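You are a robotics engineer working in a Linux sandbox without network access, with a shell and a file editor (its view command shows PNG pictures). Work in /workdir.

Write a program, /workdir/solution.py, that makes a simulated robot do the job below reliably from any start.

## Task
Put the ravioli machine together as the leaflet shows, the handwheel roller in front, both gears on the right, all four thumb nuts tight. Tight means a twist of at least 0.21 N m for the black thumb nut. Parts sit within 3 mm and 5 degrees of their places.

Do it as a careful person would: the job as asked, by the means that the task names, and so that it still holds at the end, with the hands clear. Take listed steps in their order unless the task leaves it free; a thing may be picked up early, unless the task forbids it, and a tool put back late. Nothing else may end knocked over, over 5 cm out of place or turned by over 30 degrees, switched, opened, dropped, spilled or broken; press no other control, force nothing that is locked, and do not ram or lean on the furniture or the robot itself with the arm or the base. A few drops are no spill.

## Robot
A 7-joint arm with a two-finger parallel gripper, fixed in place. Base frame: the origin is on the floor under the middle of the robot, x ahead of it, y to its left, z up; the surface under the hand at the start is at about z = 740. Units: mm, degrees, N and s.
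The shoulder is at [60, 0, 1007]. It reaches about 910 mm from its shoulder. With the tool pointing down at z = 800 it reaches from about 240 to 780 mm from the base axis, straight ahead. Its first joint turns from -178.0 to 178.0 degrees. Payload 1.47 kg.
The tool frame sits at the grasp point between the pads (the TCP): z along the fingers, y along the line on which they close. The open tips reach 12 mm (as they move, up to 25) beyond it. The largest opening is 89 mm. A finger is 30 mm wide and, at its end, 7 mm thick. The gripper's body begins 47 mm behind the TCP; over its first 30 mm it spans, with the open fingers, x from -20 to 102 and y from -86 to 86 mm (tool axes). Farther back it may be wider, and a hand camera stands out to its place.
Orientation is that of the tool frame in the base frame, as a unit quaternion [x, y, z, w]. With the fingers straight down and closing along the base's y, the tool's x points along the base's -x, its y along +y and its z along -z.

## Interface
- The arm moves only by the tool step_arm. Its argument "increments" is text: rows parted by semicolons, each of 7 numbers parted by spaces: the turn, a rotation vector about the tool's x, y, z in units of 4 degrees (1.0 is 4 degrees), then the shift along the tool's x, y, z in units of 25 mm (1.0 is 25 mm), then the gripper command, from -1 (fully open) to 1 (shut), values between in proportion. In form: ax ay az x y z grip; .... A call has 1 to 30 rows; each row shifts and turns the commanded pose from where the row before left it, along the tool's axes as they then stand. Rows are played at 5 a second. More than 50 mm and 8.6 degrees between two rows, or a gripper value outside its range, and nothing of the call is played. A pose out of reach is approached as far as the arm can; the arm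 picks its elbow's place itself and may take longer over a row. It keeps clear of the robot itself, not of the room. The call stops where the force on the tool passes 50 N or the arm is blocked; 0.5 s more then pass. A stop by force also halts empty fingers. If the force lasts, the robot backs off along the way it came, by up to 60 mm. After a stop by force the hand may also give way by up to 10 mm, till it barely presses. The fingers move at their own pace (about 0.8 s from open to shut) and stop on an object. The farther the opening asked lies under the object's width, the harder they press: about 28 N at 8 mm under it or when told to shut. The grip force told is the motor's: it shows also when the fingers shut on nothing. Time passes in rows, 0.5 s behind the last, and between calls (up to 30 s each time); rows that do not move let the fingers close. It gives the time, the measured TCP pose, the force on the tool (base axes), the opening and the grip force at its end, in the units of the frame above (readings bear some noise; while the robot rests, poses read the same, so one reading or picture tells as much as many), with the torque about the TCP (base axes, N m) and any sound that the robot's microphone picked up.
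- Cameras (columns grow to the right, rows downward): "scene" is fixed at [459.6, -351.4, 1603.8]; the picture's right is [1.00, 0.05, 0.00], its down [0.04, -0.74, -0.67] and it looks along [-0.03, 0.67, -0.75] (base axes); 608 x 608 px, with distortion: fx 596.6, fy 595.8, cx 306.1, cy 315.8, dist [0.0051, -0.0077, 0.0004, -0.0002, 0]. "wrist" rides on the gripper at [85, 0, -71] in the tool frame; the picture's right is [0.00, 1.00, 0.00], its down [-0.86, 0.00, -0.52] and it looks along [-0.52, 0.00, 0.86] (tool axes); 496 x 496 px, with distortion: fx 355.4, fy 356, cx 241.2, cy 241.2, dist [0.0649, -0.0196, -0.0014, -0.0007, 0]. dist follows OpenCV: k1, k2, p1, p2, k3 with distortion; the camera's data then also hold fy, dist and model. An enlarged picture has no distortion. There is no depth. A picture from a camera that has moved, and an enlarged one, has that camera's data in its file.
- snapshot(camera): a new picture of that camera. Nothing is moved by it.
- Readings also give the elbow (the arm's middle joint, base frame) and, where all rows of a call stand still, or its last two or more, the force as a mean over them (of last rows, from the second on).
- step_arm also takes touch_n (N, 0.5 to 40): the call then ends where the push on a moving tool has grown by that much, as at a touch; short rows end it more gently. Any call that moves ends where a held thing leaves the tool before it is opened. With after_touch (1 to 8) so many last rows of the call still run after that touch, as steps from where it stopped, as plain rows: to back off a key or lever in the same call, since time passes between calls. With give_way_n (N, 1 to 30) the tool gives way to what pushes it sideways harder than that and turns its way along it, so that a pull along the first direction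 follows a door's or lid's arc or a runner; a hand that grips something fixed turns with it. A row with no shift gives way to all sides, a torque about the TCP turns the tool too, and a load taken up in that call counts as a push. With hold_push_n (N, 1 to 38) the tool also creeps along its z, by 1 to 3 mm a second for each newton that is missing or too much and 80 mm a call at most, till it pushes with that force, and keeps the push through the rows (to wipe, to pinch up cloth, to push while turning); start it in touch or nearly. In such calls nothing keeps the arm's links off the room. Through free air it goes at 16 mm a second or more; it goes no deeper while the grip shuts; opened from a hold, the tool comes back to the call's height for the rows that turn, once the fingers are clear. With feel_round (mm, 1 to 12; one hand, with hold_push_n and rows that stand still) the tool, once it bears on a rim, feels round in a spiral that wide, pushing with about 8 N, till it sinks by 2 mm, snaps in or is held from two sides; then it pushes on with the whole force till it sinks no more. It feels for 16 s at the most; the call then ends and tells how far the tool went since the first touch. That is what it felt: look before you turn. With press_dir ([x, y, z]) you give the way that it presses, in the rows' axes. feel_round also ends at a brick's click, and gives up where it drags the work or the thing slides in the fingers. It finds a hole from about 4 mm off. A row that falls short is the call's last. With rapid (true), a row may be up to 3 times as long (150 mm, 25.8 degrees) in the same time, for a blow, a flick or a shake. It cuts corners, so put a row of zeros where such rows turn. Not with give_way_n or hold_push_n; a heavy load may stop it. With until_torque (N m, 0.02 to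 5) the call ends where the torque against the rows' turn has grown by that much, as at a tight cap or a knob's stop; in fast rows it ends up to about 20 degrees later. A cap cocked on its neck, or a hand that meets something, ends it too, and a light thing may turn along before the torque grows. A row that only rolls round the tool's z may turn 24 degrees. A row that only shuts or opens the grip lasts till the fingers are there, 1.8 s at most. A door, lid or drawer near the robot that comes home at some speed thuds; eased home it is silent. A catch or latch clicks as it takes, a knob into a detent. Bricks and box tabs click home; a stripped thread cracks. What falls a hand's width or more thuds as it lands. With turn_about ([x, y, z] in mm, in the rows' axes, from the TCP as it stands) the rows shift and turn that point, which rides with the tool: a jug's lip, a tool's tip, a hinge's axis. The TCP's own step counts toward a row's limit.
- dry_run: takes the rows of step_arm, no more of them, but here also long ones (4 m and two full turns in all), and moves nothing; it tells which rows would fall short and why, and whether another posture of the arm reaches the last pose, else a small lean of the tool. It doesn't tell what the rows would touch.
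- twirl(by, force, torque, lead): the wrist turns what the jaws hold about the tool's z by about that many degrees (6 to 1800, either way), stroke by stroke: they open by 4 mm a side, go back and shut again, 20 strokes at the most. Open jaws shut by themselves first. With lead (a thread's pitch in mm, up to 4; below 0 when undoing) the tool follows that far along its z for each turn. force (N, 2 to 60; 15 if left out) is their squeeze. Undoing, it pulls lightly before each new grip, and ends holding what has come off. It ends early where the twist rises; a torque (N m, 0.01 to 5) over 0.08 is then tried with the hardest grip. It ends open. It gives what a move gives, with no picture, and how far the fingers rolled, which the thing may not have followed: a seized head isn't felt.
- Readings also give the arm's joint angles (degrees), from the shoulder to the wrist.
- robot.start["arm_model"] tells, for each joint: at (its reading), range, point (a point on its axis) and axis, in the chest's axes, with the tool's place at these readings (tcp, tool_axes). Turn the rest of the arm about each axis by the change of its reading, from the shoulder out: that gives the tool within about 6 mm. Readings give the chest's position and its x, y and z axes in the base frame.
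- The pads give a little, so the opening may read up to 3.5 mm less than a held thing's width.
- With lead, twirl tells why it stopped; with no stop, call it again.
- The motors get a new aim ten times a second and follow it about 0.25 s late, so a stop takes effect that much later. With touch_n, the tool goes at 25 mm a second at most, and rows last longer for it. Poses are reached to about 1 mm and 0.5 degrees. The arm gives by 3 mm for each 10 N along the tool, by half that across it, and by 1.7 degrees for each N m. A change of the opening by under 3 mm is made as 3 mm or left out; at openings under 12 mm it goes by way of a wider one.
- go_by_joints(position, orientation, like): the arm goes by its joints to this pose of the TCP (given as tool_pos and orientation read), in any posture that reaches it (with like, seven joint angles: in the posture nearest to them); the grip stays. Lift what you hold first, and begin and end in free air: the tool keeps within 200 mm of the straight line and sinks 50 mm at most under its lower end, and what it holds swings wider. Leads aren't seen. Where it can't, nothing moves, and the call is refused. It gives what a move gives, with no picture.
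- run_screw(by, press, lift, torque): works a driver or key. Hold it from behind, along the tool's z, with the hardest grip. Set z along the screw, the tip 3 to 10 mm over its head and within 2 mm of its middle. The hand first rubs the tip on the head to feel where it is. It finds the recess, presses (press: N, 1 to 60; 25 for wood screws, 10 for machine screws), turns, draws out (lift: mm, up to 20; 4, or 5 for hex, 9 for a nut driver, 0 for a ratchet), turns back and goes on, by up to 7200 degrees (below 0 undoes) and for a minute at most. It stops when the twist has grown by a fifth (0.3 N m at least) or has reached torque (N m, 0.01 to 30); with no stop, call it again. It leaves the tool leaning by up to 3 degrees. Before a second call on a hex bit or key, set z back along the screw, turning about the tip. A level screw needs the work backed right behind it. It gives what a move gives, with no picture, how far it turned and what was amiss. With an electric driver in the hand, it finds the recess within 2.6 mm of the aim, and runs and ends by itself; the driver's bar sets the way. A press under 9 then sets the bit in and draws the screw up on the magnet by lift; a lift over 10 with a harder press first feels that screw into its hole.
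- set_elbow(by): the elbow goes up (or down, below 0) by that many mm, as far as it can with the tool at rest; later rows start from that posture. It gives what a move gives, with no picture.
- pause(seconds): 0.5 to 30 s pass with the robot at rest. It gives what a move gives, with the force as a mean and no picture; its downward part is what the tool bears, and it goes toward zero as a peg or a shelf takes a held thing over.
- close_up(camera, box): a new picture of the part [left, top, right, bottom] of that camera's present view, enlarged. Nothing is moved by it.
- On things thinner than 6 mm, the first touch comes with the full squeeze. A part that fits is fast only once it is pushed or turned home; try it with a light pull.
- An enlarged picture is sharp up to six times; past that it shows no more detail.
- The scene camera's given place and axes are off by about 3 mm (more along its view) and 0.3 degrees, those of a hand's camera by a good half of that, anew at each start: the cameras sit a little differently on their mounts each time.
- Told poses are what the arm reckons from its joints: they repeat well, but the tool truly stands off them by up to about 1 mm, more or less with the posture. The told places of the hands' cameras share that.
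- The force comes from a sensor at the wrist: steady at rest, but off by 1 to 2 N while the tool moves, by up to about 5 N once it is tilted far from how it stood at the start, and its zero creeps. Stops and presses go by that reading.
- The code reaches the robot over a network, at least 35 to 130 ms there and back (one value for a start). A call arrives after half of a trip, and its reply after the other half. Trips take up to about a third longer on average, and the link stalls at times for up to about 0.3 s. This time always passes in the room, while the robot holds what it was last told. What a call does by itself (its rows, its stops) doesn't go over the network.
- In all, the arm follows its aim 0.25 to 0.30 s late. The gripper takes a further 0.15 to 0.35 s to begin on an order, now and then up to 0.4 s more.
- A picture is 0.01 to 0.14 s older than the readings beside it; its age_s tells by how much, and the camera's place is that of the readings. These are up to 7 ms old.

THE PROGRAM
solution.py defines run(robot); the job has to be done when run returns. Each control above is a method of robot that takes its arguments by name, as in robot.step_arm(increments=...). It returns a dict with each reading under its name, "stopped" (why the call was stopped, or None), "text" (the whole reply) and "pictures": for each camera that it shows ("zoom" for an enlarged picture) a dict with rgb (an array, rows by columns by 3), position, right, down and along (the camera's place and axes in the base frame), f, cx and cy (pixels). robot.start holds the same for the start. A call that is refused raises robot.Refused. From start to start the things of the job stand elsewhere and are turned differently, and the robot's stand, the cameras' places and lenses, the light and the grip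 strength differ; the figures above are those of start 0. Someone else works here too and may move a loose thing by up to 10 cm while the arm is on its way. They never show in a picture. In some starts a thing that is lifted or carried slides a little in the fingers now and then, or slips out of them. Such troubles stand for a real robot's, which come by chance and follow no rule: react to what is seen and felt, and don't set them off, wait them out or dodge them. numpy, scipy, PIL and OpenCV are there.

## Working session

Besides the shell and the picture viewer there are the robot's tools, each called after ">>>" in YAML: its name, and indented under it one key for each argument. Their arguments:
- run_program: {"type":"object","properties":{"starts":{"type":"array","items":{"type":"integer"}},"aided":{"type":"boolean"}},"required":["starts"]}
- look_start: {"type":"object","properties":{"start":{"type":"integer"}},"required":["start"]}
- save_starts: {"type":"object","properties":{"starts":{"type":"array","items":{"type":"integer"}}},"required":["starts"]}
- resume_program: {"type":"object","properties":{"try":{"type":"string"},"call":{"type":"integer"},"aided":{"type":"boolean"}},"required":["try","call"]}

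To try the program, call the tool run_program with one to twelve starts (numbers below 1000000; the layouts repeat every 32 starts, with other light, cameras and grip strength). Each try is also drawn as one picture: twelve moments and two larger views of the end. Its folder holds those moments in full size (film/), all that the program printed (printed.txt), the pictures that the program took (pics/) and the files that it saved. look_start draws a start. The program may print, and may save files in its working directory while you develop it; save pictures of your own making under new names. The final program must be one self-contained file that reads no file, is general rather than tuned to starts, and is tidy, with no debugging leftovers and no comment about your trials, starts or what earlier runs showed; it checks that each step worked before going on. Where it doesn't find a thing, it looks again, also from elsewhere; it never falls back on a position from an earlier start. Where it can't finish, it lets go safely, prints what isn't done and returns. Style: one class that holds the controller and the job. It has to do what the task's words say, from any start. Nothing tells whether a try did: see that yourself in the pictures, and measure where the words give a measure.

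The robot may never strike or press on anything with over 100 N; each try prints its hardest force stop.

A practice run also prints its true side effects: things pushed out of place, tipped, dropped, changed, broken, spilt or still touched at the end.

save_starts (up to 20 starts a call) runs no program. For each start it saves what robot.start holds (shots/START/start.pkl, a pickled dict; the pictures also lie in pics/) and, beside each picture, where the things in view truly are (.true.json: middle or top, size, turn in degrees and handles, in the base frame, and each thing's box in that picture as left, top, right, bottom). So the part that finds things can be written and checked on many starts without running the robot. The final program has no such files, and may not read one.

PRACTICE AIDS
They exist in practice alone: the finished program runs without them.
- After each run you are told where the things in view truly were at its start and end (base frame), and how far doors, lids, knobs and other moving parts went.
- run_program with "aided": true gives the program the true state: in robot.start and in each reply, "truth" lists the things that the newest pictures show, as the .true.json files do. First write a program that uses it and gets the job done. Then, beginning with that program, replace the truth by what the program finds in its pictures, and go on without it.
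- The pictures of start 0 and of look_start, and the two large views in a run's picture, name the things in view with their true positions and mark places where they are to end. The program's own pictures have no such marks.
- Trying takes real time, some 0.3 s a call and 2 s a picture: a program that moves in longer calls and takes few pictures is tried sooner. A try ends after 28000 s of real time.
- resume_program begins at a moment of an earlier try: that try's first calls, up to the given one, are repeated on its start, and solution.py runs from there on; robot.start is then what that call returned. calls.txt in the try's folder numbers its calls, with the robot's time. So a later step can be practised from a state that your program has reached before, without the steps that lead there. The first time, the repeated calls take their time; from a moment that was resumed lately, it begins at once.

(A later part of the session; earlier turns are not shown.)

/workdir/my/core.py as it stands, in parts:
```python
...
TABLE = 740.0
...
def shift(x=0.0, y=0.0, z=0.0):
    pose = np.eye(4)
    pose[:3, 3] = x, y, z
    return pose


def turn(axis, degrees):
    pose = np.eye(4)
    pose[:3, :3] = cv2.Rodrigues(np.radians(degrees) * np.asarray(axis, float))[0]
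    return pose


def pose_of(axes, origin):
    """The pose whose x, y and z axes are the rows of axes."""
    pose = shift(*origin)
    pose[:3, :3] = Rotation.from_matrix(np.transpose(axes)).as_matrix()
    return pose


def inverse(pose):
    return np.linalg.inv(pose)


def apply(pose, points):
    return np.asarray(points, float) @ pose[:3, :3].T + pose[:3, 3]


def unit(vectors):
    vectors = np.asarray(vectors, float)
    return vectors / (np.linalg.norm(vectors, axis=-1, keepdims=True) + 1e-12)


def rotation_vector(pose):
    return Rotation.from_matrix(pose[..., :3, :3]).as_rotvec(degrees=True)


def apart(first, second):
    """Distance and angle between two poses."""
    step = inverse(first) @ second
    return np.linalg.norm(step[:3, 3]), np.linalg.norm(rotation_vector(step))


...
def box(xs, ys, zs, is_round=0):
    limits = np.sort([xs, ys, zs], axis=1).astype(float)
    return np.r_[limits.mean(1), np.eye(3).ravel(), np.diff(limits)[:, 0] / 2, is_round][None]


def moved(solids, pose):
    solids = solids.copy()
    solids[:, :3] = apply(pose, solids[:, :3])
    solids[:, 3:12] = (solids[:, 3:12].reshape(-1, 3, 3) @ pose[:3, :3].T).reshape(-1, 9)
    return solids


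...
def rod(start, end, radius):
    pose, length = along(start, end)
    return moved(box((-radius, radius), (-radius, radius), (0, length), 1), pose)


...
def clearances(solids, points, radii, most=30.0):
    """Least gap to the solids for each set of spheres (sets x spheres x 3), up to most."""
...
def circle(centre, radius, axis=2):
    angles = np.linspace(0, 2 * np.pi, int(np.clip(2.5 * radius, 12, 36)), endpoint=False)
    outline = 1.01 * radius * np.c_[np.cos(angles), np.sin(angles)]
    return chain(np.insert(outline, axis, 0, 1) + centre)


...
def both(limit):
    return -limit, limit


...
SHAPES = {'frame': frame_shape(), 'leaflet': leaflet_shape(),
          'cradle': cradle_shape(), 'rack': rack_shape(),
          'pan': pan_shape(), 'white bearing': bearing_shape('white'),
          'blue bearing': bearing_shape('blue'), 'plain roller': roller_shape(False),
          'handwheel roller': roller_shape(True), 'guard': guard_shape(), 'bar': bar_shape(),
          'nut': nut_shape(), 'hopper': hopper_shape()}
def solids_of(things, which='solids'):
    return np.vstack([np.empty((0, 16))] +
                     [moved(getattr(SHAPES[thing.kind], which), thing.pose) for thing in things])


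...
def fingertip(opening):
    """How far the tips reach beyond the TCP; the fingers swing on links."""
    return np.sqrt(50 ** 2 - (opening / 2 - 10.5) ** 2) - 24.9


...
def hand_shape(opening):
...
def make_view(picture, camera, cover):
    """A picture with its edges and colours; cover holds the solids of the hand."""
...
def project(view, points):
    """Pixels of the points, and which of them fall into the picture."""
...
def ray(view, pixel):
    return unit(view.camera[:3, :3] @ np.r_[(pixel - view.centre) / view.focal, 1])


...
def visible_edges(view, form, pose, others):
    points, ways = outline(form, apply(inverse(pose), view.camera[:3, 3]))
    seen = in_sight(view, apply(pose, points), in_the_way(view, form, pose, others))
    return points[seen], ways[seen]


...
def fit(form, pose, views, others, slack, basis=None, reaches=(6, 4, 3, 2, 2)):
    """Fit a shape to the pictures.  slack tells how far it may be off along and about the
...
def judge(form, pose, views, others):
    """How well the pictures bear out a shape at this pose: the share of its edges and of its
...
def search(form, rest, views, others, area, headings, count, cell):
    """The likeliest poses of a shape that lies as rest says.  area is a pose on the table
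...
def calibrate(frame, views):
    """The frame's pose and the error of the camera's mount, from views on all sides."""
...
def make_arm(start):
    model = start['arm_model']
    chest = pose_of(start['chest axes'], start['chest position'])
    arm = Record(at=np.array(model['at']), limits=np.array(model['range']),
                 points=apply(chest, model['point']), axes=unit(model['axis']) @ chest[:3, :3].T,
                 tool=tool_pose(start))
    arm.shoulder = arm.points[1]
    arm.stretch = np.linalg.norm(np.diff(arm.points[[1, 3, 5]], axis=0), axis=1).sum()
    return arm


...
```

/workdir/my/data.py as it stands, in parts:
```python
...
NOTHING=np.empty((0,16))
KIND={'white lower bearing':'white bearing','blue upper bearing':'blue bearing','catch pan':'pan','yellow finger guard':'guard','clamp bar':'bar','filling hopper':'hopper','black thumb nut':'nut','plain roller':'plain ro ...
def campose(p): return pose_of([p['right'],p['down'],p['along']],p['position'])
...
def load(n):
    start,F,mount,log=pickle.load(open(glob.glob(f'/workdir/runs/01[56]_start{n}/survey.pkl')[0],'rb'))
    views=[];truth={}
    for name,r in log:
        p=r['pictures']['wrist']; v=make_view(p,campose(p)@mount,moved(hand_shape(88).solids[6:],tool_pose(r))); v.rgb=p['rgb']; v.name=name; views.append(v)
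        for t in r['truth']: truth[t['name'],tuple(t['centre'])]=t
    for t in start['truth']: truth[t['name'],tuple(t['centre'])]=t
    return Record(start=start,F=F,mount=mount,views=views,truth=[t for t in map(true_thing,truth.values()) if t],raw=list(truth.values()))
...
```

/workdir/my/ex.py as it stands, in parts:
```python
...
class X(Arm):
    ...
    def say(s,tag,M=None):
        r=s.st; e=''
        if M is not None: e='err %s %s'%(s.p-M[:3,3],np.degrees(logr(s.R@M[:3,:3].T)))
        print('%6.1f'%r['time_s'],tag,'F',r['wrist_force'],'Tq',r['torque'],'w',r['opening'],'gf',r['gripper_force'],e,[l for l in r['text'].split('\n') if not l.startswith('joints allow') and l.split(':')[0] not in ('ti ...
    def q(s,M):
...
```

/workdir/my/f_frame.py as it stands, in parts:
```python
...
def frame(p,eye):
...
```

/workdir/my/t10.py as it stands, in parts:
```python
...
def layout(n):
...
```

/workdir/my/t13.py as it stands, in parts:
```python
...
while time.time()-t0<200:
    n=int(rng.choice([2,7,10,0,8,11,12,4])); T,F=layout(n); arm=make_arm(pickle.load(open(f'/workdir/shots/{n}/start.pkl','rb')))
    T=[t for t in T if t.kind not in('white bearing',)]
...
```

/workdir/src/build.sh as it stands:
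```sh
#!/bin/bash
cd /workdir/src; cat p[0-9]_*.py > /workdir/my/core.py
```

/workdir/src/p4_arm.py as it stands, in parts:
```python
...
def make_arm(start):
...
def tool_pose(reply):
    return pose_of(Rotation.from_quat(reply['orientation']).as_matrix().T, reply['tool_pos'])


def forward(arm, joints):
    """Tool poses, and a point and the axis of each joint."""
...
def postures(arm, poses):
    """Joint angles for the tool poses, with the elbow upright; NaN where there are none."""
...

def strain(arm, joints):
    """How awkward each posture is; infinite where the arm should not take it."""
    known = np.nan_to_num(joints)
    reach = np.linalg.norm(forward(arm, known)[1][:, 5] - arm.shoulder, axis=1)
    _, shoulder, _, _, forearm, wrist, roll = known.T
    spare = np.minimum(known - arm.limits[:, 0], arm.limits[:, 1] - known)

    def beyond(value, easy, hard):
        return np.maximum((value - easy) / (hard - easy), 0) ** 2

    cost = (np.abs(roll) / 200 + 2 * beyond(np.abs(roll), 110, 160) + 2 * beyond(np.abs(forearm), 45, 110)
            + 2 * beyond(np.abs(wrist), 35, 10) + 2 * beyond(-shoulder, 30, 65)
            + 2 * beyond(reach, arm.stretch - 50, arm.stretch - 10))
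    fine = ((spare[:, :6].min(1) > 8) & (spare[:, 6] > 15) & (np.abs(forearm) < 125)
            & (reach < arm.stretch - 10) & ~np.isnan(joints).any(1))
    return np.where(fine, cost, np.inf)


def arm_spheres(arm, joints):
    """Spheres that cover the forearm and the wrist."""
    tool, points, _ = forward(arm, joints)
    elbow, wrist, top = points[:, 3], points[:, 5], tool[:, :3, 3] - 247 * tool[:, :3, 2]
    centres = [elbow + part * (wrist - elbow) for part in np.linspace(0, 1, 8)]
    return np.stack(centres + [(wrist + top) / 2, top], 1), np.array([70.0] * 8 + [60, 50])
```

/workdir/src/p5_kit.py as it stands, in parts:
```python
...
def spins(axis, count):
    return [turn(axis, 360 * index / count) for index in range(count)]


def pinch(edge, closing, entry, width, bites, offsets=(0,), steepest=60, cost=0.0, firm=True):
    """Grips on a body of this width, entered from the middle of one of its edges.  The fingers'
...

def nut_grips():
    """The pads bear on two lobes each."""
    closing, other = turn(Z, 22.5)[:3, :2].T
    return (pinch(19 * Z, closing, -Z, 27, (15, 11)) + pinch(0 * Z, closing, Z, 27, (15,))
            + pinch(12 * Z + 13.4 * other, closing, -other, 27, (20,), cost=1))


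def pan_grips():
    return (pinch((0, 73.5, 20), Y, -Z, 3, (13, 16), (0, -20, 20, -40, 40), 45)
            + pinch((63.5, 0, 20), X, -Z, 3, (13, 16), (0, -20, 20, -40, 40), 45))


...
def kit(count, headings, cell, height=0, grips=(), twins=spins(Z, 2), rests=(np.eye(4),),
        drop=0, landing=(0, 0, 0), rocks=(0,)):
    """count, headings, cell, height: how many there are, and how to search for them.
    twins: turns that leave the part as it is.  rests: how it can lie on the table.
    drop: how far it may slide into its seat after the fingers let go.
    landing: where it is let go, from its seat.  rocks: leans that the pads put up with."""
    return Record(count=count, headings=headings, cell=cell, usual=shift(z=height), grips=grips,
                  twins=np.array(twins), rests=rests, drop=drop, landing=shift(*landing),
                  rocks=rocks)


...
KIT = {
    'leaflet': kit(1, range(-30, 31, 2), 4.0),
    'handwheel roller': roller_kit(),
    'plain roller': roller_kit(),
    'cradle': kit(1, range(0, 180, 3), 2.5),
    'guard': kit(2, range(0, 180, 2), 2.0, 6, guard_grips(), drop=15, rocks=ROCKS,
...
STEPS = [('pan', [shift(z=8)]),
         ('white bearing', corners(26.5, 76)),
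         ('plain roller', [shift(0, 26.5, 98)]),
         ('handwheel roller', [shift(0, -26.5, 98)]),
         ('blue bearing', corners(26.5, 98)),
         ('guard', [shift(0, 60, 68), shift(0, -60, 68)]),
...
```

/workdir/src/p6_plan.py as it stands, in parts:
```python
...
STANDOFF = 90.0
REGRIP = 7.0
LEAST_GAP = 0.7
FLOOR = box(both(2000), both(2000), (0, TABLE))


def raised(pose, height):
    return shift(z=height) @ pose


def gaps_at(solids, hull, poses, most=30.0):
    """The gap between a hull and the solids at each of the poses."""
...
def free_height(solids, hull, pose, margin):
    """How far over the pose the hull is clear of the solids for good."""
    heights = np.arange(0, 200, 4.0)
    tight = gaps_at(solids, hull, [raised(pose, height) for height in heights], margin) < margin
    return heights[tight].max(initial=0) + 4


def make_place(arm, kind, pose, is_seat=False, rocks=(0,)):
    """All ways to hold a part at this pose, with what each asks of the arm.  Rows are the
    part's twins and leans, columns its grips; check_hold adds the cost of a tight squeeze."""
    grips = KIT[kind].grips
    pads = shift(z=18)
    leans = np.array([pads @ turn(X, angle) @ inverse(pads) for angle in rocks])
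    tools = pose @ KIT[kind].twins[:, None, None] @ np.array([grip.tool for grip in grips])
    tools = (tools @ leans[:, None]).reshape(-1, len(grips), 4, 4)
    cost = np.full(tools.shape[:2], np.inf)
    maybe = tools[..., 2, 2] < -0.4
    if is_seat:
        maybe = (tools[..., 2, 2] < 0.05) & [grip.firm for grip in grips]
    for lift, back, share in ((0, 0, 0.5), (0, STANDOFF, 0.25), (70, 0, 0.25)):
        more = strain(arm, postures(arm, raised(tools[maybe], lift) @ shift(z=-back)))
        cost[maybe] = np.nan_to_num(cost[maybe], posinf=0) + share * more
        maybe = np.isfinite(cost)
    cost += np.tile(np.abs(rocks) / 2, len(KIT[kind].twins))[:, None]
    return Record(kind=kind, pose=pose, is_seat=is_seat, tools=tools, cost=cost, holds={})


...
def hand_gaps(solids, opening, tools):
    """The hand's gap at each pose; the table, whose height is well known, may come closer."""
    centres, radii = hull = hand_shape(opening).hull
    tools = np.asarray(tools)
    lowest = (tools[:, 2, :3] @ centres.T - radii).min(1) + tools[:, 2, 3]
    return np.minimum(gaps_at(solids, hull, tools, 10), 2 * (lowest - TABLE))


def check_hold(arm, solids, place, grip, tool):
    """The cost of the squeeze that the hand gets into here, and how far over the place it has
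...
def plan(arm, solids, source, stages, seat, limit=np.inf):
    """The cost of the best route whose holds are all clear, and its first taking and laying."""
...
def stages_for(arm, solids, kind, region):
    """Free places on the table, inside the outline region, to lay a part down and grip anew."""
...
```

```bash
cd /workdir/src; python3 - <<'E'
p='p5_kit.py'; s=open(p).read()
a=s.index("def nut_grips"); b=s.index("def pan_grips")
s=s[:a]+'''def nut_grips():
    """The pads bear on two lobes each.  To be turned, a nut is held along its axis."""
    closing, other = turn(Z, 22.5)[:3, :2].T
    return (pinch(19 * Z, closing, -Z, 27, (15,), steepest=0)
            + pinch(19 * Z, closing, -Z, 27, (15, 11), firm=False)
            + pinch(0 * Z, closing, Z, 27, (15,), firm=False)
            + pinch(12 * Z + 13.4 * other, closing, -other, 27, (20,), cost=1, firm=False))


'''+s[b:]
open(p,'w').write(s)
E
git -C /workdir status >/dev/null 2>&1 || true
cat > p7_find.py <<'E'


# ---------------------------------------------------------------------------
# Finding things

FLAT = np.array([8, 8, 0, 0, 0, 10])
CREDIBLE = 0.27


def camera_pose(picture):
    return pose_of([picture['right'], picture['down'], picture['along']], picture['position'])


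def red_spots(picture):
    """Where the large red patches of a picture are, the largest first."""
    view = make_view(picture, camera_pose(picture), solids_of([]))
    red = cv2.morphologyEx(np.uint8(view.colours['red'] > 0.5), cv2.MORPH_OPEN, np.ones((3, 3)))
    _, _, sizes, centres = cv2.connectedComponentsWithStats(red)
    eye = view.camera[:3, 3]
    ways = [ray(view, centres[1 + index]) for index in np.argsort(-sizes[1:, 4])[:3]]
    return [eye + way * (TABLE + 50 - eye[2]) / way[2] for way in ways]


def credit(kind, pose, views, others):
    """How far the pictures bear out a thing at this pose; about a half if it is there."""
    found = judge(SHAPES[kind], pose, views, others)
    return found.edges * (0.3 + 0.7 * found.colour) * found.seen / (found.seen + 0.25)


def best_fit(kind, starts, views, others, slack, basis=None):
    """The credit and the pose of the best fit from these starts."""
    poses = [fit(SHAPES[kind], pose, views, others, slack, basis) for pose in starts]
    credits = [credit(kind, pose, views, others) for pose in poses]
    return max(credits), poses[np.argmax(credits)]


def collides(kind, pose, things):
    """Whether a thing at this pose would be inside one of the others."""
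    solids = solids_of([thing for thing in things if {thing.kind, kind} != {'guard', 'rack'}
                        and not ('cradle' in (thing.kind, kind) and 'roller' in thing.kind + kind)])
    alike = solids_of([thing for thing in things if thing.kind == kind])
    hull = SHAPES[kind].hull
    return gaps_at(solids, hull, [pose])[0] < -4 or gaps_at(alike, hull, [pose])[0] < 0.5


def find(kind, count, rests, views, things, area):
    """Up to count more things of a kind, lying in the area in one of these ways."""
    others, found = solids_of(things, 'walls'), []
    for rest in rests:
        headings = KIT[kind].headings
        if rest[2, 2] < 0.9:
            headings = range(0, 360, headings.step)
        for score, pose in search(SHAPES[kind], rest, views, others, area, headings, count + 8,
                                  KIT[kind].cell):
            sure, pose = best_fit(kind, [pose], views, others, FLAT)
            if sure > CREDIBLE:
                found.append((sure + 0.3 * score, pose))
    new = []
    for _, pose in sorted(found, key=lambda entry: -entry[0]):
        if len(new) < count and not collides(kind, pose, things + new):
            new.append(Record(kind=kind, pose=pose, placed=False))
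    return new


def refit(thing, views, others):
    """The credit and the pose of a thing that lies about where it was last seen."""
    origin = shift(*thing.pose[:2, 3], TABLE)
    entry = KIT[thing.kind]
    near = search(SHAPES[thing.kind], inverse(origin) @ thing.pose, views, others,
                  (origin, both(18), both(18)), entry.headings.step * np.arange(-4, 5), 2, 1.5)
    sure, pose = best_fit(thing.kind, [thing.pose] + [pose for _, pose in near], views, others, FLAT)
    return sure, min(pose @ entry.twins, key=lambda twin: apart(twin, thing.pose)[1])
E
cat > p8_job.py <<'E'


# ---------------------------------------------------------------------------
# The job

WIDE = 88
FREE_AIR = 25.0
TIGHT = 0.32
THREAD = 1.25
# Where to look for the parts, round by round, in the frame's axes.
SURVEY = [[(-440, 0), (-220, 0), (0, -110), (220, 0), (440, 0)],
          [(-330, 130), (0, 150), (330, 130), (330, -150), (-330, -150)],
          [(-550, -80), (-150, 100), (-100, -180), (150, 60), (550, -80)]]
DITHERS = [(0, 0), (0, 0), (0, 1.5), (0, -1.5), (1.5, 0), (-1.5, 0)]


class Setback(Exception):
    """A step went wrong; the robot has to look again."""


class Assembler:
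    """Keeps track of the things on the table and puts the machine together."""

    def __init__(self, robot):
        self.robot, self.state = robot, robot.start
        self.tool, self.arm = tool_pose(robot.start), make_arm(robot.start)
        self.camera = inverse(self.tool) @ camera_pose(robot.start['pictures']['wrist'])
        self.mount = np.eye(4)
        self.opening = WIDE
        self.frame, self.region, self.things = None, None, []
        self.unseen = raised_floor(280)
        self.held, self.in_hand, self.way_back = None, None, None
        self.spot = self.tool[:3, 3]

    # -- Moving -------------------------------------------------------------

    def call(self, control, **arguments):
        """Work one of the robot's controls; why it stopped, if it did."""
        reply = getattr(self.robot, control)(**arguments)
        self.state = {**self.state, **reply}
        self.tool = tool_pose(self.state)
        stopped = reply.get('stopped') or ''
        if self.held:
            self.held.pose = self.tool @ self.in_hand
            self.spot = self.held.pose[:3, 3]
            if 'left the tool' in stopped or self.state['opening'] < 0.4 * self.opening:
                part, self.held = self.held, None
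                self.forget(part)
                raise Setback(f'the {part.kind} slipped out of the fingers')
        return stopped

    def play(self, rows, touch=None):
        """Play rows with the jaws as they are told; False if a touch ended them."""
        grip = 1 if self.held else max(1 - self.opening / 44.4, -1)
        for first in range(0, len(rows), 30):
            text = '; '.join(' '.join(f'{value:.4f}' for value in (*row, grip))
                             for row in rows[first:first + 30])
            stopped = self.call('step_arm', increments=text, **({'touch_n': touch} if touch else {}))
            if touch and 'as much as was asked' in stopped:
                return False
            if stopped:
                raise Setback(stopped)
        return True

    def move(self, goal, stride=25.0, touch=None):
        """Move in a straight line, stride mm a row."""
        step = inverse(self.tool) @ goal
        way, spin = step[:3, 3], rotation_vector(step)
        count = int(max(np.linalg.norm(way) / stride, np.linalg.norm(spin) / 5)) + 1
        rows = [np.r_[spin / 4, way @ turn(spin, index / count)[:3, :3] / 25] / count
                for index in range(count)]
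        return self.play(rows + [np.zeros(6)], touch)

    def set_jaws(self, opening):
        if opening != self.opening or self.held:
            self.held, self.opening = None, opening
            self.play([np.zeros(6)])

    def obstacles(self, without=None):
        things = [thing for thing in self.things if thing is not self.held and thing is not without]
        column = rod((*self.arm.shoulder[:2], 0), self.arm.shoulder + 70 * Z, 110)
        return np.vstack([solids_of(things), self.unseen, column])

    def hull(self):
        """Spheres on the hand and what it holds, few enough to check long ways."""
        centres, radii = hand_shape(self.opening).hull
        if self.held:
            more = SHAPES[self.held.kind].hull
            centres, radii = np.vstack([centres, apply(self.in_hand, more[0])]), np.r_[radii, more[1]]
        return centres[::3], radii[::3]

    def way_to(self, goal):
        """A way to the goal: out into free air, across by the joints, and in again."""
        solids, hull = np.vstack([self.obstacles(), FLOOR]), self.hull()
        starts, ends = (exits(self.arm, solids, hull, pose) for pose in (self.tool, goal))
        roll = self.state['joint angles'][6]
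        for start, end in sorted(itertools.product(starts, ends),
                                 key=lambda pair: pair[0].length + pair[1].length):
            first = np.r_[start.joints[:6], roll + (start.joints[6] - roll + 180) % 360 - 180]
            line = np.linspace(first, end.joints, int(np.abs(end.joints - first).max() / 3) + 2)
            if (end.easy and gaps_at(solids, hull, forward(self.arm, line)[0]).min() > FREE_AIR - 5
                    and clearances(solids, *arm_spheres(self.arm, line)).min() > 5):
                return start, end
        return None

    def travel(self, goal, way=None):
        distance, angle = apart(self.tool, goal)
        if distance > 15 or angle > 10:
            way = way or self.way_to(goal)
            if not way:
                raise Setback('there is no free way for the hand')
            start, end = way
            if start.length:
                self.move(start.pose)
            self.swing(end.pose, end.joints)
            if not end.length:
                return
        if not self.move(goal, touch=8):
            raise Setback('the hand met something on its way')

    def swing(self, pose, joints):
        """Go by the joints; in two halves, if the robot will not go all the way at once."""
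        try:
            stopped = self.call('go_by_joints', position=pose[:3, 3].tolist(), like=joints.tolist(),
                                orientation=Rotation.from_matrix(pose[:3, :3]).as_quat().tolist())
        except self.robot.Refused as refusal:
            halfway = (joints + self.state['joint angles']) / 2
            if np.abs(joints - halfway).max() < 8:
                raise Setback(str(refusal)) from refusal
            self.swing(forward(self.arm, halfway[None])[0][0], halfway)
            return self.swing(pose, joints)
        if stopped:
            raise Setback(stopped)

    # -- Looking ------------------------------------------------------------

    def look(self):
        self.call('snapshot', camera='wrist')
        picture = self.state['pictures']['wrist']
        fingers = hand_shape(max(round(self.state['opening']), 0)).solids[6:]
        return make_view(picture, camera_pose(picture) @ self.mount, moved(fingers, self.tool))

    def view_of(self, point, distance, unlike=(), slant=0):
        """A picture of the point from this far, if possible from another side than those views."""
        tilts, cameras = map(np.array, zip(*[
            (tilt, shift(*point) @ side @ turn(X, 180 + tilt) @ roll @ shift(z=-distance))
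            for tilt in (0, 12, 24, 36, 48) for side in spins(Z, 8 if tilt else 1)
            for roll in spins(Z, 12)]))
        tools = cameras @ inverse(self.camera)
        joints = postures(self.arm, tools)
        cost = (strain(self.arm, joints) + np.abs(tilts - slant) / 12
                + np.nan_to_num(np.abs(joints - self.state['joint angles']).max(1)) / 150)
        for view in unlike:
            steps = inverse(view.camera) @ cameras
            cost += 3 * np.exp(-(np.linalg.norm(rotation_vector(steps), axis=1) / 60) ** 2)
            cost += 3 * np.exp(-(np.linalg.norm(steps[:, :3, 3], axis=1) / 120) ** 2)
        self.set_jaws(WIDE)
        cost[gaps_at(np.vstack([self.obstacles(), FLOOR]), self.hull(), tools) < FREE_AIR] = np.inf
        for index in np.argsort(cost)[:min(12, np.isfinite(cost).sum())]:
            way = self.way_to(tools[index])
            if way:
                self.travel(tools[index], way)
                return [self.look()]
        return []

    def walls(self, without):
        return solids_of([thing for thing in self.things if thing is not without], 'walls')

    def forget(self, thing):
        self.things = [other for other in self.things if other is not thing]

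    def lacking(self, kind):
        return KIT[kind].count - sum(thing.kind == kind for thing in self.things)

    def loose(self, kind):
        return [thing for thing in self.things if thing.kind == kind and not thing.placed]

    def find_frame(self):
        """Find the red frame, and with its help the error of the hand camera's mount."""
        form, nothing, views = SHAPES['frame'], solids_of([]), []
        for _ in range(3):
            self.call('snapshot', camera='scene')
            for spot in red_spots(self.state['pictures']['scene']):
                for view in self.view_of(spot, 430, views):
                    views.append(view)
                    area = (shift(*spot[:2], TABLE), both(110), both(110))
                    (_, pose), = search(form, np.eye(4), [view], nothing, area, range(0, 180, 4), 1, 3)
                    sure, pose = best_fit('frame', [pose], [view], nothing, 2 * FLAT)
                    if sure > CREDIBLE:
                        return self.measure_frame(pose)
        raise Setback('the frame was not found')

    def measure_frame(self, pose):
        if (pose[:3, 3] - self.arm.shoulder) @ pose[:3, 1] < 0:
            pose = pose @ turn(Z, 180)
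        self.unseen = np.vstack([raised_floor(150), moved(LEAFLET_ROOM, pose)])
        views = []
        for _ in range(4):
            views += self.view_of(apply(pose, 70 * Z), 310, views, slant=20)
        self.frame, self.mount = calibrate(pose, views)
        self.things = [Record(kind='frame', pose=self.frame, placed=True)]

    def gather(self, views, area, upset):
        """Search the views for what is lacking; with upset, also for parts that fell over."""
        for kind, entry in KIT.items():
            if views and self.lacking(kind):
                within = (self.frame, both(220), (120, 330)) if kind == 'leaflet' else area
                rests = [entry.usual] + (entry.rests if upset else [])
                self.things += find(kind, self.lacking(kind), rests, views, self.things, within)
        return not any(self.lacking(kind) for kind, _ in STEPS)

    def survey(self, upset=False):
        """Look the table over until all parts are known."""
        views = []
        for spots in SURVEY:
            for x, y in spots:
                views += self.view_of(apply(self.frame, (x, y, 0)), 430)
            if self.gather(views, (self.frame, both(680), (-270, 280)), upset):
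                break
        self.unseen = moved(LEAFLET_ROOM, self.frame)[:self.lacking('leaflet')]

    def review(self, spot):
        """Look again at what lies around this spot, and for what has gone from there."""
        spot = np.r_[spot[:2], TABLE + 10]
        views = []
        for reach, distance, slant in ((130, 330, 10), (200, 380, 25)):
            for _ in range(2):
                views += self.view_of(spot, distance, views, slant)
            for thing in list(self.things):
                if not thing.placed and np.linalg.norm(thing.pose[:3, 3] - spot) < 130 and views:
                    sure, thing.pose = refit(thing, views, self.walls(thing))
                    if sure < CREDIBLE and thing.kind != 'leaflet':
                        self.forget(thing)
            if self.gather(views, (shift(*spot[:2], TABLE), both(reach), both(reach)), True):
                return

    # -- Taking and laying --------------------------------------------------

    def choose(self, kind, seat):
        """The part that is easiest to bring to the seat, how to take it and where to lay it."""
        best, landing = (np.inf,), seat @ KIT[kind].landing
        for staged in (False, True):
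            for part in self.loose(kind):
                solids = self.obstacles(part)
                source = make_place(self.arm, kind, part.pose, rocks=KIT[kind].rocks)
                stages = stages_for(self.arm, solids, kind, self.region) if staged else []
                route = plan(self.arm, solids, source, stages,
                             make_place(self.arm, kind, landing, is_seat=True), best[0])
                if route[0] < best[0]:
                    best = (*route, part)
            if best[0] < 2 * REGRIP:
                break
        if np.isinf(best[0]):
            raise Setback(f'no {kind} lies where the hand can take it')
        return best[1:]

    def line_up(self, part, hold):
        """Stand off the part and look closely; False if it needs another hold after all."""
        self.spot = part.pose[:3, 3]
        self.set_jaws(hold.opening)
        self.travel(hold.tool @ shift(z=-STANDOFF))
        sure, pose = refit(part, [self.look()], self.walls(part))
        if sure < CREDIBLE:
            raise Setback(f'the {part.kind} is not where it was')
        hold.tool = pose @ inverse(part.pose) @ hold.tool
        (distance, angle), part.pose = apart(part.pose, pose), pose
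        place = Record(kind=part.kind, pose=pose, is_seat=False)
        return (distance < 8 and angle < 9 and np.isfinite(
            check_hold(self.arm, self.obstacles(part), place, hold.grip, hold.tool)[0]))

    def take(self, part, hold):
        standoff = hold.tool @ shift(z=-STANDOFF)
        self.move(standoff)
        if not self.move(hold.tool, touch=6):
            if apart(self.tool, hold.tool)[0] > 2.5:
                self.move(standoff)
                raise Setback(f'the fingers met something at the {part.kind}')
            self.move(self.tool @ shift(z=-0.5))
        x, _, z = (inverse(self.tool) @ hold.tool)[:3, 3]
        self.set_jaws(0)
        width, expected = self.state['opening'], hold.grip.width
        if not 0.5 * expected < width < expected + 4 or hold.grip.firm and width < expected - 4:
            self.set_jaws(hold.opening)
            self.move(standoff)
            raise Setback(f'the fingers missed the {part.kind}')
        self.held, self.opening = part, round(width)
        self.in_hand = shift(x, 0, z) @ inverse(hold.grip.tool)
        self.way_back = Record(**{**vars(hold), 'tool': part.pose @ hold.grip.tool})
        if not self.move(raised(self.tool, 45), touch=20):
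            raise Setback(f'the {part.kind} is caught')

    def sight_held(self, view):
        """See how the part sits in the fingers."""
        pose, pads = self.held.pose, self.tool @ shift(z=18)
        starts = [raised(pose, -sag) for sag in (0, 3, 7)]
        sure, pose = best_fit(self.held.kind, starts, [view], self.walls(self.held),
                              np.array([1.5, 1, 1.5, 1.5, 3, 1]), pads)
        if sure > CREDIBLE / 2:
            self.held.pose, self.in_hand = pose, inverse(self.tool) @ pose

    def frame_error(self, view):
        """How far the frame, seen from here, lies off where the arm reckons it to be."""
        seen = fit(SHAPES['frame'], self.frame, [view], self.walls(self.things[0]),
                   np.array([1, 1, 0.5, 0, 0, 0.2]), reaches=(4, 3, 2, 2))
        return seen @ inverse(self.frame)

    def lower(self, goal):
        """Feel down to the goal, yielding to what pushes sideways; whether it got there."""
        unloaded = np.array(self.state['wrist_force'])
        for _ in range(3):
            if self.move(goal, 3, touch=6) or self.tool[2, 3] < goal[2, 3] + 3:
                return True
            push = (self.state['wrist_force'] - unloaded)[:2]
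            if np.linalg.norm(push) < 2:
                break
            self.move(shift(*0.15 * push) @ self.tool)
            goal = shift(*(self.tool - goal)[:2, 3]) @ goal
        return False

    def lay(self, hold):
        """Carry the part to its place and set it down, still in the fingers."""
        part, solids = self.held, np.vstack([self.obstacles(), FLOOR])
        place = hold.tool @ inverse(hold.grip.tool)
        hover = max(free_height(solids, SHAPES[part.kind].hull, place, 11), hold.drop + 15)
        self.travel(raised(hold.tool, hover))
        for x, y in DITHERS:
            view = self.look()
            self.sight_held(view)
            error = self.frame_error(view) if hold.is_seat else np.eye(4)
            goal = shift(*self.frame[:3, :2] @ (x, y)) @ error @ place @ inverse(self.in_hand)
            self.move(raised(goal, hover))
            above = self.tool
            if self.lower(raised(goal, hold.drop or -1)):
                return place
            self.move(raised(self.tool, above[2, 3] - self.tool[2, 3]), 10)
        raise Setback(f'the {part.kind} does not go in')

    def let_go(self, opening):
        self.set_jaws(opening)
        self.move(self.tool @ shift(z=-STANDOFF), 15)

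    # -- The steps ----------------------------------------------------------

    def fingertip_at(self, tips, headings):
        """Bring the shut fingers straight down to a point, guarded; whether they got there."""
        self.set_jaws(0)
        tools = np.array([shift(*tips) @ turn(Z, heading) @ turn(X, 180) @ shift(z=-fingertip(0))
                          for heading in headings + rotation_vector(self.frame)[2]])
        cost = strain(self.arm, postures(self.arm, tools))
        cost[hand_gaps(self.obstacles(), 0, raised(tools, 20)) < LEAST_GAP] = np.inf
        if np.isinf(cost.min()):
            raise Setback('the fingers cannot get there')
        self.travel(raised(tools[cost.argmin()], 25))
        return self.move(tools[cost.argmin()], 3, touch=8)

    def slide_pan_home(self):
        """The hand is too wide to set the pan all the way back; a finger draws it in."""
        self.fingertip_at(apply(self.frame, (0, 22, 17)), np.array([-90, 90]))
        self.move(shift(*35.5 * self.frame[:3, 1]) @ self.tool, 4, touch=8)
        self.move(shift(*-8 * self.frame[:3, 1]) @ self.tool)
        self.move(raised(self.tool, 150))

    def tighten(self):
        """Turn the nut in the fingers until it no longer yields to the twist."""
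        self.held = None
        for _ in range(10):
            self.call('twirl', by=1800, force=15, torque=TIGHT, lead=THREAD)
            if 'rose to the torque' in self.state['text'] and self.state['fingers rolled'] < 30:
                return
        raise Setback('the nut does not get tight')

    def seen_at(self, part, seat, views):
        """The credit and the pose of a part that should be on its seat."""
        error = self.frame_error(views[-1])
        sure, pose = best_fit(part.kind, [raised(error @ seat, high) for high in (0, 4, 9)], views,
                              self.walls(part), np.array([1, 1, 3, 1.5, 1.5, 1]))
        return sure, inverse(error) @ pose

    def install(self, kind, seat):
        """One go at bringing a part to this seat; whether it now sits there."""
        if not self.loose(kind):
            self.survey(upset=True)
        taking, laying, part = self.choose(kind, seat)
        if not self.line_up(part, taking):
            return False
        self.take(part, taking)
        part.pose = self.lay(laying)
        if not laying.is_seat:
            self.let_go(laying.opening)
            return False
        if kind == 'nut':
            self.tighten()
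        self.let_go(laying.opening + 10 * (kind == 'nut'))
        if kind == 'pan':
            self.slide_pan_home()
        part.pose, part.placed = seat, True
        sure, pose = self.seen_at(part, seat, [self.look()])
        return True

    def recover(self):
        if self.held:
            part = self.held
            part.pose = self.lay(self.way_back)
            self.let_go(self.way_back.opening)
        self.review(self.spot)

    def assemble(self):
        self.find_frame()
        self.survey()
        self.region = cv2.convexHull(np.float32([thing.pose[:2, 3] for thing in self.things]))[:, 0]
        for kind, seats in STEPS:
            for seat in seats:
                for _ in range(10):
                    try:
                        if self.install(kind, self.frame @ seat):
                            break
                    except Setback as setback:
                        print(f'Setback: {setback}.')
                        self.recover()
                else:
                    raise Setback(f'a {kind} could not be put in')


def run(robot):
    Assembler(robot).assemble()
E
python3 - <<'E'
p='/workdir/src/p6_plan.py'; s=open(p).read()
s=s.replace("""FLOOR = box(both(2000), both(2000), (0, TABLE))

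""","""FLOOR = box(both(2000), both(2000), (0, TABLE))
LEAFLET_ROOM = box(both(350), (170, 500), (0, 310))


def raised_floor(height):
    return moved(FLOOR, shift(z=height))

""")
s=s.replace("""def make_place(""",'''def exits(arm, solids, hull, pose):
    """Poses in free air over this one that a straight line joins to it."""
    inward = unit((arm.shoulder - pose[:3, 3]) * (1, 1, 0))
    steps = np.array([lift * Z + pull * inward for lift in (0, 25, 55, 95, 150, 220)
                      for pull in (0, 35, 80) if pull <= lift])
    poses = np.array([shift(*step) @ pose for step in steps])
    joints = postures(arm, poses)
    easy, within = np.isfinite(strain(arm, joints)), stretch(arm, joints) < arm.stretch - 8
    least = min(gaps_at(solids, hull, [pose])[0] - 1, 10)
    found = {}
    for index in np.flatnonzero(within & (gaps_at(solids, hull, poses) > FREE_AIR)):
        line = [shift(*part * steps[index]) @ pose for part in np.linspace(0, 1, 8)]
        if steps[index, 2] not in found and gaps_at(solids, hull, line).min() > least:
            found[steps[index, 2]] = Record(pose=poses[index], joints=joints[index], easy=easy[index],
                                            length=np.linalg.norm(steps[index]))
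    return found.values()


def make_place(''')
s=s.replace("LEAST_GAP = 0.7\n","LEAST_GAP = 0.7\nFREE_AIR = 25.0\n")
open(p,'w').write(s)
p='/workdir/src/p8_job.py'; s=open(p).read()
s=s.replace("FREE_AIR = 25.0\n","")
open(p,'w').write(s)
p='/workdir/src/p4_arm.py'; s=open(p).read()
s=s.replace('''def strain(arm, joints):
    """How awkward each posture is; infinite where the arm should not take it."""
    known = np.nan_to_num(joints)
    reach = np.linalg.norm(forward(arm, known)[1][:, 5] - arm.shoulder, axis=1)
''','''def stretch(arm, joints):
    """How far the wrist is from the shoulder."""
    return np.linalg.norm(forward(arm, joints)[1][:, 5] - arm.shoulder, axis=1)


def strain(arm, joints):
    """How awkward each posture is; infinite where the arm should not take it."""
    known = np.nan_to_num(joints)
    reach = stretch(arm, known)
''')
open(p,'w').write(s)
p='/workdir/src/p5_kit.py'; s=open(p).read()
s=s.replace("twins=np.array(twins), rests=rests,","twins=np.array(twins), rests=list(rests),")
open(p,'w').write(s)
E
grep -n "fingers rolled" -r /workdir/runs/013_start6/calls.txt | head -2; ./build.sh; python3 -c "import sys; sys.path.insert(0,'/workdir/my'); import core"; cat /workdir/my/mock0.py
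```

```text
import sys; sys.path.insert(0,'/workdir/my')
from surv import *
import os; os.chdir('/tmp')
class R:
    class Refused(Exception): pass
    start=pickle.load(open('/workdir/shots/0/start.pkl','rb'))
    def go_by_joints(s,position,orientation,like): return {'tool_pos':position,'orientation':orientation,'joint angles':like,'time_s':1,'stopped':None}
    def snapshot(s,camera): return {'pictures':s.start['pictures']}
run(R())
```

```bash
cd /workdir/src; wc -l *.py; ./build.sh; cd ../my; cat > devrun.py <<'E'
"""dev harness: logs every call and the key measures; optional short cuts"""
import sys; sys.path.insert(0,'/workdir/my')
import contextlib, traceback, time, pickle, importlib, os
import numpy as np, cv2
np.set_printoptions(precision=1,suppress=True,linewidth=220,floatmode='fixed')
KIND={'white lower bearing':'white bearing','blue upper bearing':'blue bearing','catch pan':'pan','yellow finger guard':'guard','clamp bar':'bar','filling hopper':'hopper','black thumb nut':'nut','plain roller':'plain roller','handwheel roller':'handwheel roller'}
SKIP=('time_s','tool_pos','orientation','wrist_force','torque','opening','gripper_force','joint angles','elbow','chest position','chest axes','truth','mean force','joints allow','stops so far')
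def make(core,quick=False,upto=None):
    C=core
    def six(P): return '%s %s'%(P[:3,3],C.rotation_vector(P))
    mv=C.make_view
    def make_view(p,*a):
        v=mv(p,*a); v.rgb=p['rgb']; return v
    C.make_view=make_view
    class Dev(C.Assembler):
        n=0; npic=0; shots=[]
        def inF(s,P): return C.inverse(s.frame)@P if s.frame is not None else P
        def call(s,control,**a):
            s.n+=1; old=s.state
            try: return super().call(control,**a)
            finally:
                r=s.state
                if control=='snapshot': s.npic+=1
                elif r is not old:
                    extra=[l for l in r['text'].split('\n') if not l.startswith(SKIP) and 'as much as was asked' not in l]
                    print('   #%d %.0fs %s%s %s F%s w%.1f%s %s'%(s.n,r['time_s'],control[:5],'t' if 'touch_n' in a else '',s.inF(s.tool)[:3,3],np.array(r['wrist_force']),r['opening'],' TOUCH' if 'as much as' in (r['stopped'] or '') else '',extra or ''))
                else: print('   #%d refused'%s.n,control)
        def look(s):
            v=super().look(); v.n=s.n; s.last=v
            s.shots.append(dict(n=s.n,picture=s.state['pictures']['wrist'],tool=s.tool,opening=s.state['opening'],mount=s.mount,truth=s.state.get('truth'),frame=s.frame,
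                things=[(t.kind,t.pose.copy(),t.placed,t is s.held) for t in s.things]))
            return v
        def true(s,kind,pose):
            T=[t for t in s.state.get('truth') or [] if KIND.get(t['name'])==kind]
            if not T: return ''
            c=C.apply(pose,(C.SHAPES[kind].hull[0].min(0)+C.SHAPES[kind].hull[0].max(0))/2)
            t=min(T,key=lambda t:np.linalg.norm(t['centre']-c))
            return 'TRUE-ours %s tilt %s'%(s.frame[:3,:3].T@(t['centre']-c),t['tilt'])
        def note(s,name,things):
            v=s.last; k=2; im=cv2.resize(v.rgb[:,:,::-1],None,fx=k,fy=k,interpolation=cv2.INTER_CUBIC)
            for kind,pose,others in things:
                pts,_=C.visible_edges(v,C.SHAPES[kind],pose,others)
                if len(pts):
                    for x,y in (C.project(v,C.apply(pose,pts))[0]+0.5)*k-0.5: cv2.circle(im,(int(round(x)),int(round(y))),1,(0,255,0),-1)
            cv2.imwrite('n%03d_%s.jpg'%(s.n,name.replace(' ','')),im)
        def gather(s,views,area,upset,*a):
            old=list(s.things); t=time.process_time(); r=super().gather(views,area,upset,*a)
            new=[t for t in s.things if not any(t is o for o in old)]
            print('gather %d views %.0fs:'%(len(views),time.process_time()-t),' '.join('%s%s%s'%(t.kind[:3],s.inF(t.pose)[:3,3].round().astype(int),'' if t.pose[2,2]>.99 else 'up%s'%t.pose[2,:3]) for t in new),'lacking',[k for k in C.KIT if s.lacking(k)])
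            if views and len(new)<6: s.note('gather',[(t.kind,t.pose,s.walls(t)) for t in new])
            return r
        def measure_frame(s,pose):
            super().measure_frame(pose); print('frame',six(s.frame),'mount',six(s.mount))
        def choose(s,kind,seat):
            t=time.process_time(); a,b,part=r=super().choose(kind,seat)
            print('== %s -> %s  from %s w%d c%.1f tilt%.0f | %s drop %.1f tilt%.0f (%.0fs cpu)'%(kind,s.inF(seat)[:3,3],s.inF(part.pose)[:3,3],a.grip.width,a.grip.cost,np.degrees(np.arccos(-a.tool[2,2])),'seat' if b.is_seat else 'STAGE',b.drop,np.degrees(np.arccos(-b.tool[2,2])),time.process_time()-t))
            return r
        def line_up(s,part,hold):
            old=part.pose; n=s.npic
            try: r=super().line_up(part,hold); return r
            finally:
                if s.npic>n:
                    print('line_up moved',six(C.inverse(old)@part.pose),'credit %.2f'%C.credit(part.kind,part.pose,[s.last],s.walls(part)),s.true(part.kind,part.pose))
                    s.note('line_'+part.kind,[(part.kind,part.pose,s.walls(part))])
        def sight_held(s,view):
            old=s.in_hand; super().sight_held(view); p=s.held
            d=C.shift(z=-18)@s.in_hand@C.inverse(old)@C.shift(z=18)
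            print('in hand moved',six(d),'credit %.2f'%C.credit(p.kind,p.pose,[view],s.walls(p)),s.true(p.kind,p.pose))
            s.note('held_'+p.kind,[(p.kind,p.pose,s.walls(p)),('frame',s.frame,s.walls(s.things[0]))])
        def frame_error(s,view):
            e=super().frame_error(view); print('frame error',six(C.inverse(s.frame)@e@s.frame)); return e
        def seen_at(s,part,seat,views):
            sure,pose=r=super().seen_at(part,seat,views)
            print('SEEN %s off'%part.kind,six(C.inverse(seat)@pose),'credit %.2f'%sure,s.true(part.kind,seat))
            s.note('seen_'+part.kind,[(part.kind,pose,s.walls(part))]); return r
        def tighten(s,*a):
            if not quick: return super().tighten(*a)
            s.held=None
    def run(robot):
        with open('log.txt','w',buffering=1) as f, contextlib.redirect_stdout(f):
            d=Dev(robot); t=time.time()
            try: d.assemble()
            except Exception: traceback.print_exc(file=f)
            print('END robot %.0fs wall %.0fs'%(d.state['time_s'],time.time()-t))
            pickle.dump(d.shots,open('shots.pkl','wb'))
    run.Dev=Dev
    return run
E
cat > mock1.py <<'E'
import os,sys; sys.path.insert(0,'/workdir/my')
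import core, devrun, t10
from core import *
import pickle
n=int(sys.argv[1]); os.makedirs('/tmp/mock',exist_ok=True); os.chdir('/tmp/mock')
start=pickle.load(open(f'/workdir/shots/{n}/start.pkl','rb')); T,F=t10.layout(n); T[0].placed=True
arm=make_arm(start); cam=inverse(tool_pose(start))@camera_pose(start['pictures']['wrist'])
class R:
    class Refused(Exception): pass
    def __init__(s): s.start=start; s.P=tool_pose(start); s.q=start['joint angles']; s.w=88; s.t=0; s.want=0
    def rep(s,**k):
        return {'tool_pos':s.P[:3,3].tolist(),'orientation':Rotation.from_matrix(s.P[:3,:3]).as_quat().tolist(),'joint angles':list(s.q),'time_s':s.t,'stopped':None,'text':'','opening':s.w,'wrist_force':[0,0,0],**k}
    def go_by_joints(s,position,orientation,like):
        s.P=tool_pose({'tool_pos':position,'orientation':orientation}); s.t+=1.2+np.abs(np.array(like)-s.q).max()/55; s.q=like; return s.rep()
    def step_arm(s,increments,touch_n=None):
        rows=[np.array(r.split(),float) for r in increments.split(';')]; assert len(rows)<=30
        for r in rows:
            assert np.linalg.norm(r[3:6])<=2 and np.linalg.norm(r[:3])*4<=8.6 and abs(r[6])<=1
            s.P=s.P@shift(*r[3:6]*25)@turn(r[:3]*4,1); s.t+=max(0.2,np.linalg.norm(r[3:6]) if touch_n else 0)
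        s.w=max(44.4*(1-r[6]),s.want if r[6]==1 else 0); s.t+=0.5
        q=postures(arm,s.P[None])[0]; assert not np.isnan(q).any(); s.q=q
        return s.rep()
    def snapshot(s,camera):
        c=s.P@cam; p=dict(start['pictures']['wrist'],position=c[:3,3],right=c[:3,0],down=c[:3,1],along=c[:3,2])
        return s.rep(pictures={'wrist':p,'scene':start['pictures']['scene']})
    def twirl(s,**k): s.w=43; return s.rep(text='rose to the torque',**{'fingers rolled':1})
core.best_fit=lambda kind,starts,*a,**k:(0.5,starts[0])
core.refit=lambda thing,*a:(0.5,thing.pose)
core.fit=lambda form,pose,*a,**k:pose
core.calibrate=lambda p,v:(F,np.eye(4))
core.search=lambda *a:[(1,F)]
core.find=lambda kind,count,*a:[t for t in T if t.kind==kind and not any(t is o for o in a[2])]
run=devrun.make(core); r=R(); take=run.Dev.take; fa=run.Dev.let_go
def tk(s,part,hold): r.want=hold.grip.width; take(s,part,hold)
def lg(s,*a): fa(s,*a); r.want=0
run.Dev.take=tk; run.Dev.let_go=lg; run.Dev.note=lambda *a:None
run(r)
E
OMP_NUM_THREADS=1 timeout 500 python3 mock1.py 6; head -60 /tmp/mock/log.txt | cut -c1-170; tail -12 /tmp/mock/log.txt; grep -c . /tmp/mock/log.txt; grep Setback /tmp/mock/log.txt
```

```text
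  167 p1_geometry.py
  221 p2_shapes.py
  321 p3_vision.py
   91 p4_arm.py
  127 p5_kit.py
  163 p6_plan.py
   72 p7_find.py
  424 p8_job.py
 1586 total
   #2 1s step_ [ 410.6  341.8 1074.3] F[0 0 0] w88.0 ['']
   #3 3s go_by [ 517.4   15.9 1114.8] F[0 0 0] w88.0 ['']
   #5 5s go_by [ 533.1  103.2 1010.2] F[0 0 0] w88.0 ['']
   #7 8s go_by [ 517.9  -18.3 1004.0] F[0 0 0] w88.0 ['']
   #9 10s go_by [458.8 -39.9 974.2] F[0 0 0] w88.0 ['']
   #11 13s go_by [ 603.9   66.5 1010.2] F[0 0 0] w88.0 ['']
frame [550.1  49.4 740.0] [ -0.0  -0.0 -90.0] mount [0.0 0.0 0.0] [0.0 0.0 0.0]
   #13 15s go_by [-420.6  -30.9  324.8] F[0 0 0] w88.0 ['']
   #15 17s go_by [-200.6  -30.9  324.8] F[0 0 0] w88.0 ['']
   #17 18s go_by [  19.4 -140.9  324.8] F[0 0 0] w88.0 ['']
   #19 20s go_by [221.3 -36.5 324.8] F[0 0 0] w88.0 ['']
   #21 22s go_by [422.9 -32.3 324.8] F[0 0 0] w88.0 ['']
gather 5 views 0s: lea[ 89 209   0] han[-246    2   36] pla[-250   82   36] cra[-248   42    0] gua[303  64   6] gua[313 103   6] rac[309  83   0] pan[510 -36   0] hop[ 9
== pan -> [0.0 0.0 8.0]  from [509.9 -35.8   0.0] w3 c0.0 tilt0 | seat drop 0.0 tilt0 (0s cpu)
   #23 22s step_ [422.9 -32.3 324.8] F[0 0 0] w20.0 ['']
   #24 24s go_by [468.1  24.7 121.3] F[0 0 0] w20.0 ['']
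line_up moved [0.0 0.0 0.0] [ 0.0 -0.0 -0.0] credit 0.07 
   #26 25s step_ [468.1  24.7 121.3] F[0 0 0] w20.0 ['']
   #27 30s step_t [468.1  24.7  31.3] F[0 0 0] w20.0 ['']
   #28 30s step_ [468.1  24.7  31.3] F[0 0 0] w3.0 ['']
   #29 33s step_t [468.1  24.7  76.3] F[0 0 0] w3.0 ['']
   #30 36s go_by [  0.0 -95.5 214.3] F[0 0 0] w3.0 ['']
   #31 39s step_t [  0.0 -95.5 159.3] F[0 0 0] w3.0 ['']
in hand moved [-0.0 -0.0 -0.0] [ 0.0 -0.0  0.0] credit 0.06 
frame error [ 0.0 -0.0  0.0] [ 0.0 -0.0 -0.0]
   #33 40s step_ [  0.0 -95.5 159.3] F[0 0 0] w3.0 ['']
   #34 46s step_t [  0.0 -95.5  71.5] F[0 0 0] w3.0 ['']
   #35 49s step_t [  0.0 -95.5  42.3] F[0 0 0] w3.0 ['']
   #36 50s step_ [  0.0 -95.5  42.3] F[0 0 0] w13.0 ['']
   #37 52s step_ [  0.0 -95.5 132.3] F[0 0 0] w13.0 ['']
   #38 52s step_ [  0.0 -95.5 132.3] F[0 0 0] w0.0 ['']
   #39 55s go_by [ 0.0 22.0 91.0] F[0 0 0] w0.0 ['']
   #40 57s step_t [ 0.0 22.0 66.0] F[0 0 0] w0.0 ['']
   #41 59s step_t [ 0.0 22.0 41.0] F[0 0 0] w0.0 ['']
   #42 62s step_t [ 0.0 57.5 41.0] F[0 0 0] w0.0 ['']
   #43 63s step_ [ 0.0 49.5 41.0] F[0 0 0] w0.0 ['']
   #44 65s step_ [  0.0  49.5 191.0] F[0 0 0] w0.0 ['']
frame error [ 0.0 -0.0  0.0] [ 0.0 -0.0 -0.0]
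SEEN pan off [-0.0  0.0  0.0] [ 0.0 -0.0 -0.0] credit 0.50 
== white bearing -> [-85.0  26.5  76.0]  from [-466.1 -157.2    0.0] w25 c0.0 tilt0 | seat drop 0.0 tilt0 (1s cpu)
   #46 66s step_ [  0.0  49.5 191.0] F[0 0 0] w35.0 ['']
   #47 67s step_ [  0.0  49.5 216.0] F[0 0 0] w35.0 ['']
   #48 69s go_by [-466.1 -157.2  123.1] F[0 0 0] w35.0 ['']
line_up moved [0.0 0.0 0.0] [0.0 0.0 0.0] credit 0.03 
   #50 70s step_ [-466.1 -157.2  123.1] F[0 0 0] w35.0 ['']
   #51 74s step_t [-466.1 -157.2   33.1] F[0 0 0] w35.0 ['']
   #52 75s step_ [-466.1 -157.2   33.1] F[0 0 0] w25.0 ['']
   #53 77s step_t [-466.1 -157.2   78.1] F[0 0 0] w25.0 ['']
   #54 79s go_by [-85.0  26.5 220.1] F[0 0 0] w25.0 ['']
   #55 82s step_t [-85.0  26.5 165.1] F[0 0 0] w25.0 ['']
in hand moved [ 0.0 -0.0 -0.0] [ 0.0 -0.0  0.0] credit 0.19 
frame error [ 0.0 -0.0  0.0] [ 0.0 -0.0 -0.0]
   #57 83s step_ [-85.0  26.5 165.1] F[0 0 0] w25.0 ['']
   #58 88s step_t [-85.0  26.5 108.1] F[0 0 0] w25.0 ['']
   #59 88s step_ [-85.0  26.5 108.1] F[0 0 0] w31.0 ['']
   #60 90s step_ [-85.0  26.5 198.1] F[0 0 0] w31.0 ['']
frame error [ 0.0 -0.0  0.0] [ 0.0 -0.0 -0.0]
SEEN white bearing off [-0.0  0.0  0.0] [ 0.0 -0.0 -0.0] credit 0.50 
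== white bearing -> [-85.0 -26.5  76.0]  from [-109.2 -175.2    0.0] w25 c0.0 tilt0 | seat drop 0.0 tilt0 (1s cpu)
   #62 91s step_ [-85.0  26.5 198.1] F[0 0 0] w35.0 ['']
   #378 594s step_ [145.1 108.9 269.3] F[0 0 0] w3.0 ['']
   #379 595s go_by [ 51.5  -0.0 259.3] F[0 0 0] w3.0 ['']
   #380 597s step_t [ 51.5  -0.0 234.3] F[0 0 0] w3.0 ['']
in hand moved [-0.0 -0.0 -0.0] [ 0.0 -0.0  0.0] credit 0.06 
frame error [ 0.0 -0.0  0.0] [ 0.0 -0.0 -0.0]
   #382 598s step_ [ 51.5  -0.0 234.3] F[0 0 0] w3.0 ['']
   #383 601s step_t [ 51.5  -0.0 205.3] F[0 0 0] w3.0 ['']
   #384 601s step_ [ 51.5  -0.0 205.3] F[0 0 0] w13.0 ['']
   #385 603s step_ [ 51.5  -0.0 295.3] F[0 0 0] w13.0 ['']
frame error [ 0.0 -0.0  0.0] [ 0.0 -0.0 -0.0]
SEEN hopper off [-0.0 -0.0  0.0] [ 0.0 -0.0 -0.0] credit 0.50 
END robot 603s wall 51s
440/workdir/my/devrun.py:56: RuntimeWarning: invalid value encountered in arccos
  print('== %s -> %s  from %s w%d c%.1f tilt%.0f | %s drop %.1f tilt%.0f (%.0fs cpu)'%(kind,s.inF(seat)[:3,3],s.inF(part.pose)[:3,3],a.grip.width,a.grip.cost,np.degrees(np.arccos(-a.tool[2,2])),'seat' if b.is_seat else 'STAGE',b.drop,np.degrees(np.arccos(-b.tool[2,2])),time.process_time()-t))
```

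```bash
cd /workdir; sed -i 's/np.arccos(-a.tool\[2,2\])/np.arccos(min(1,-a.tool[2,2]))/; s/np.arccos(-b.tool\[2,2\])/np.arccos(min(1,-b.tool[2,2]))/' my/devrun.py; cat > solution.py <<'E'
import sys; sys.path.insert(0,'/workdir/my')
import core, devrun
run = devrun.make(core, quick=True)
E
```

```text
(no output)
```

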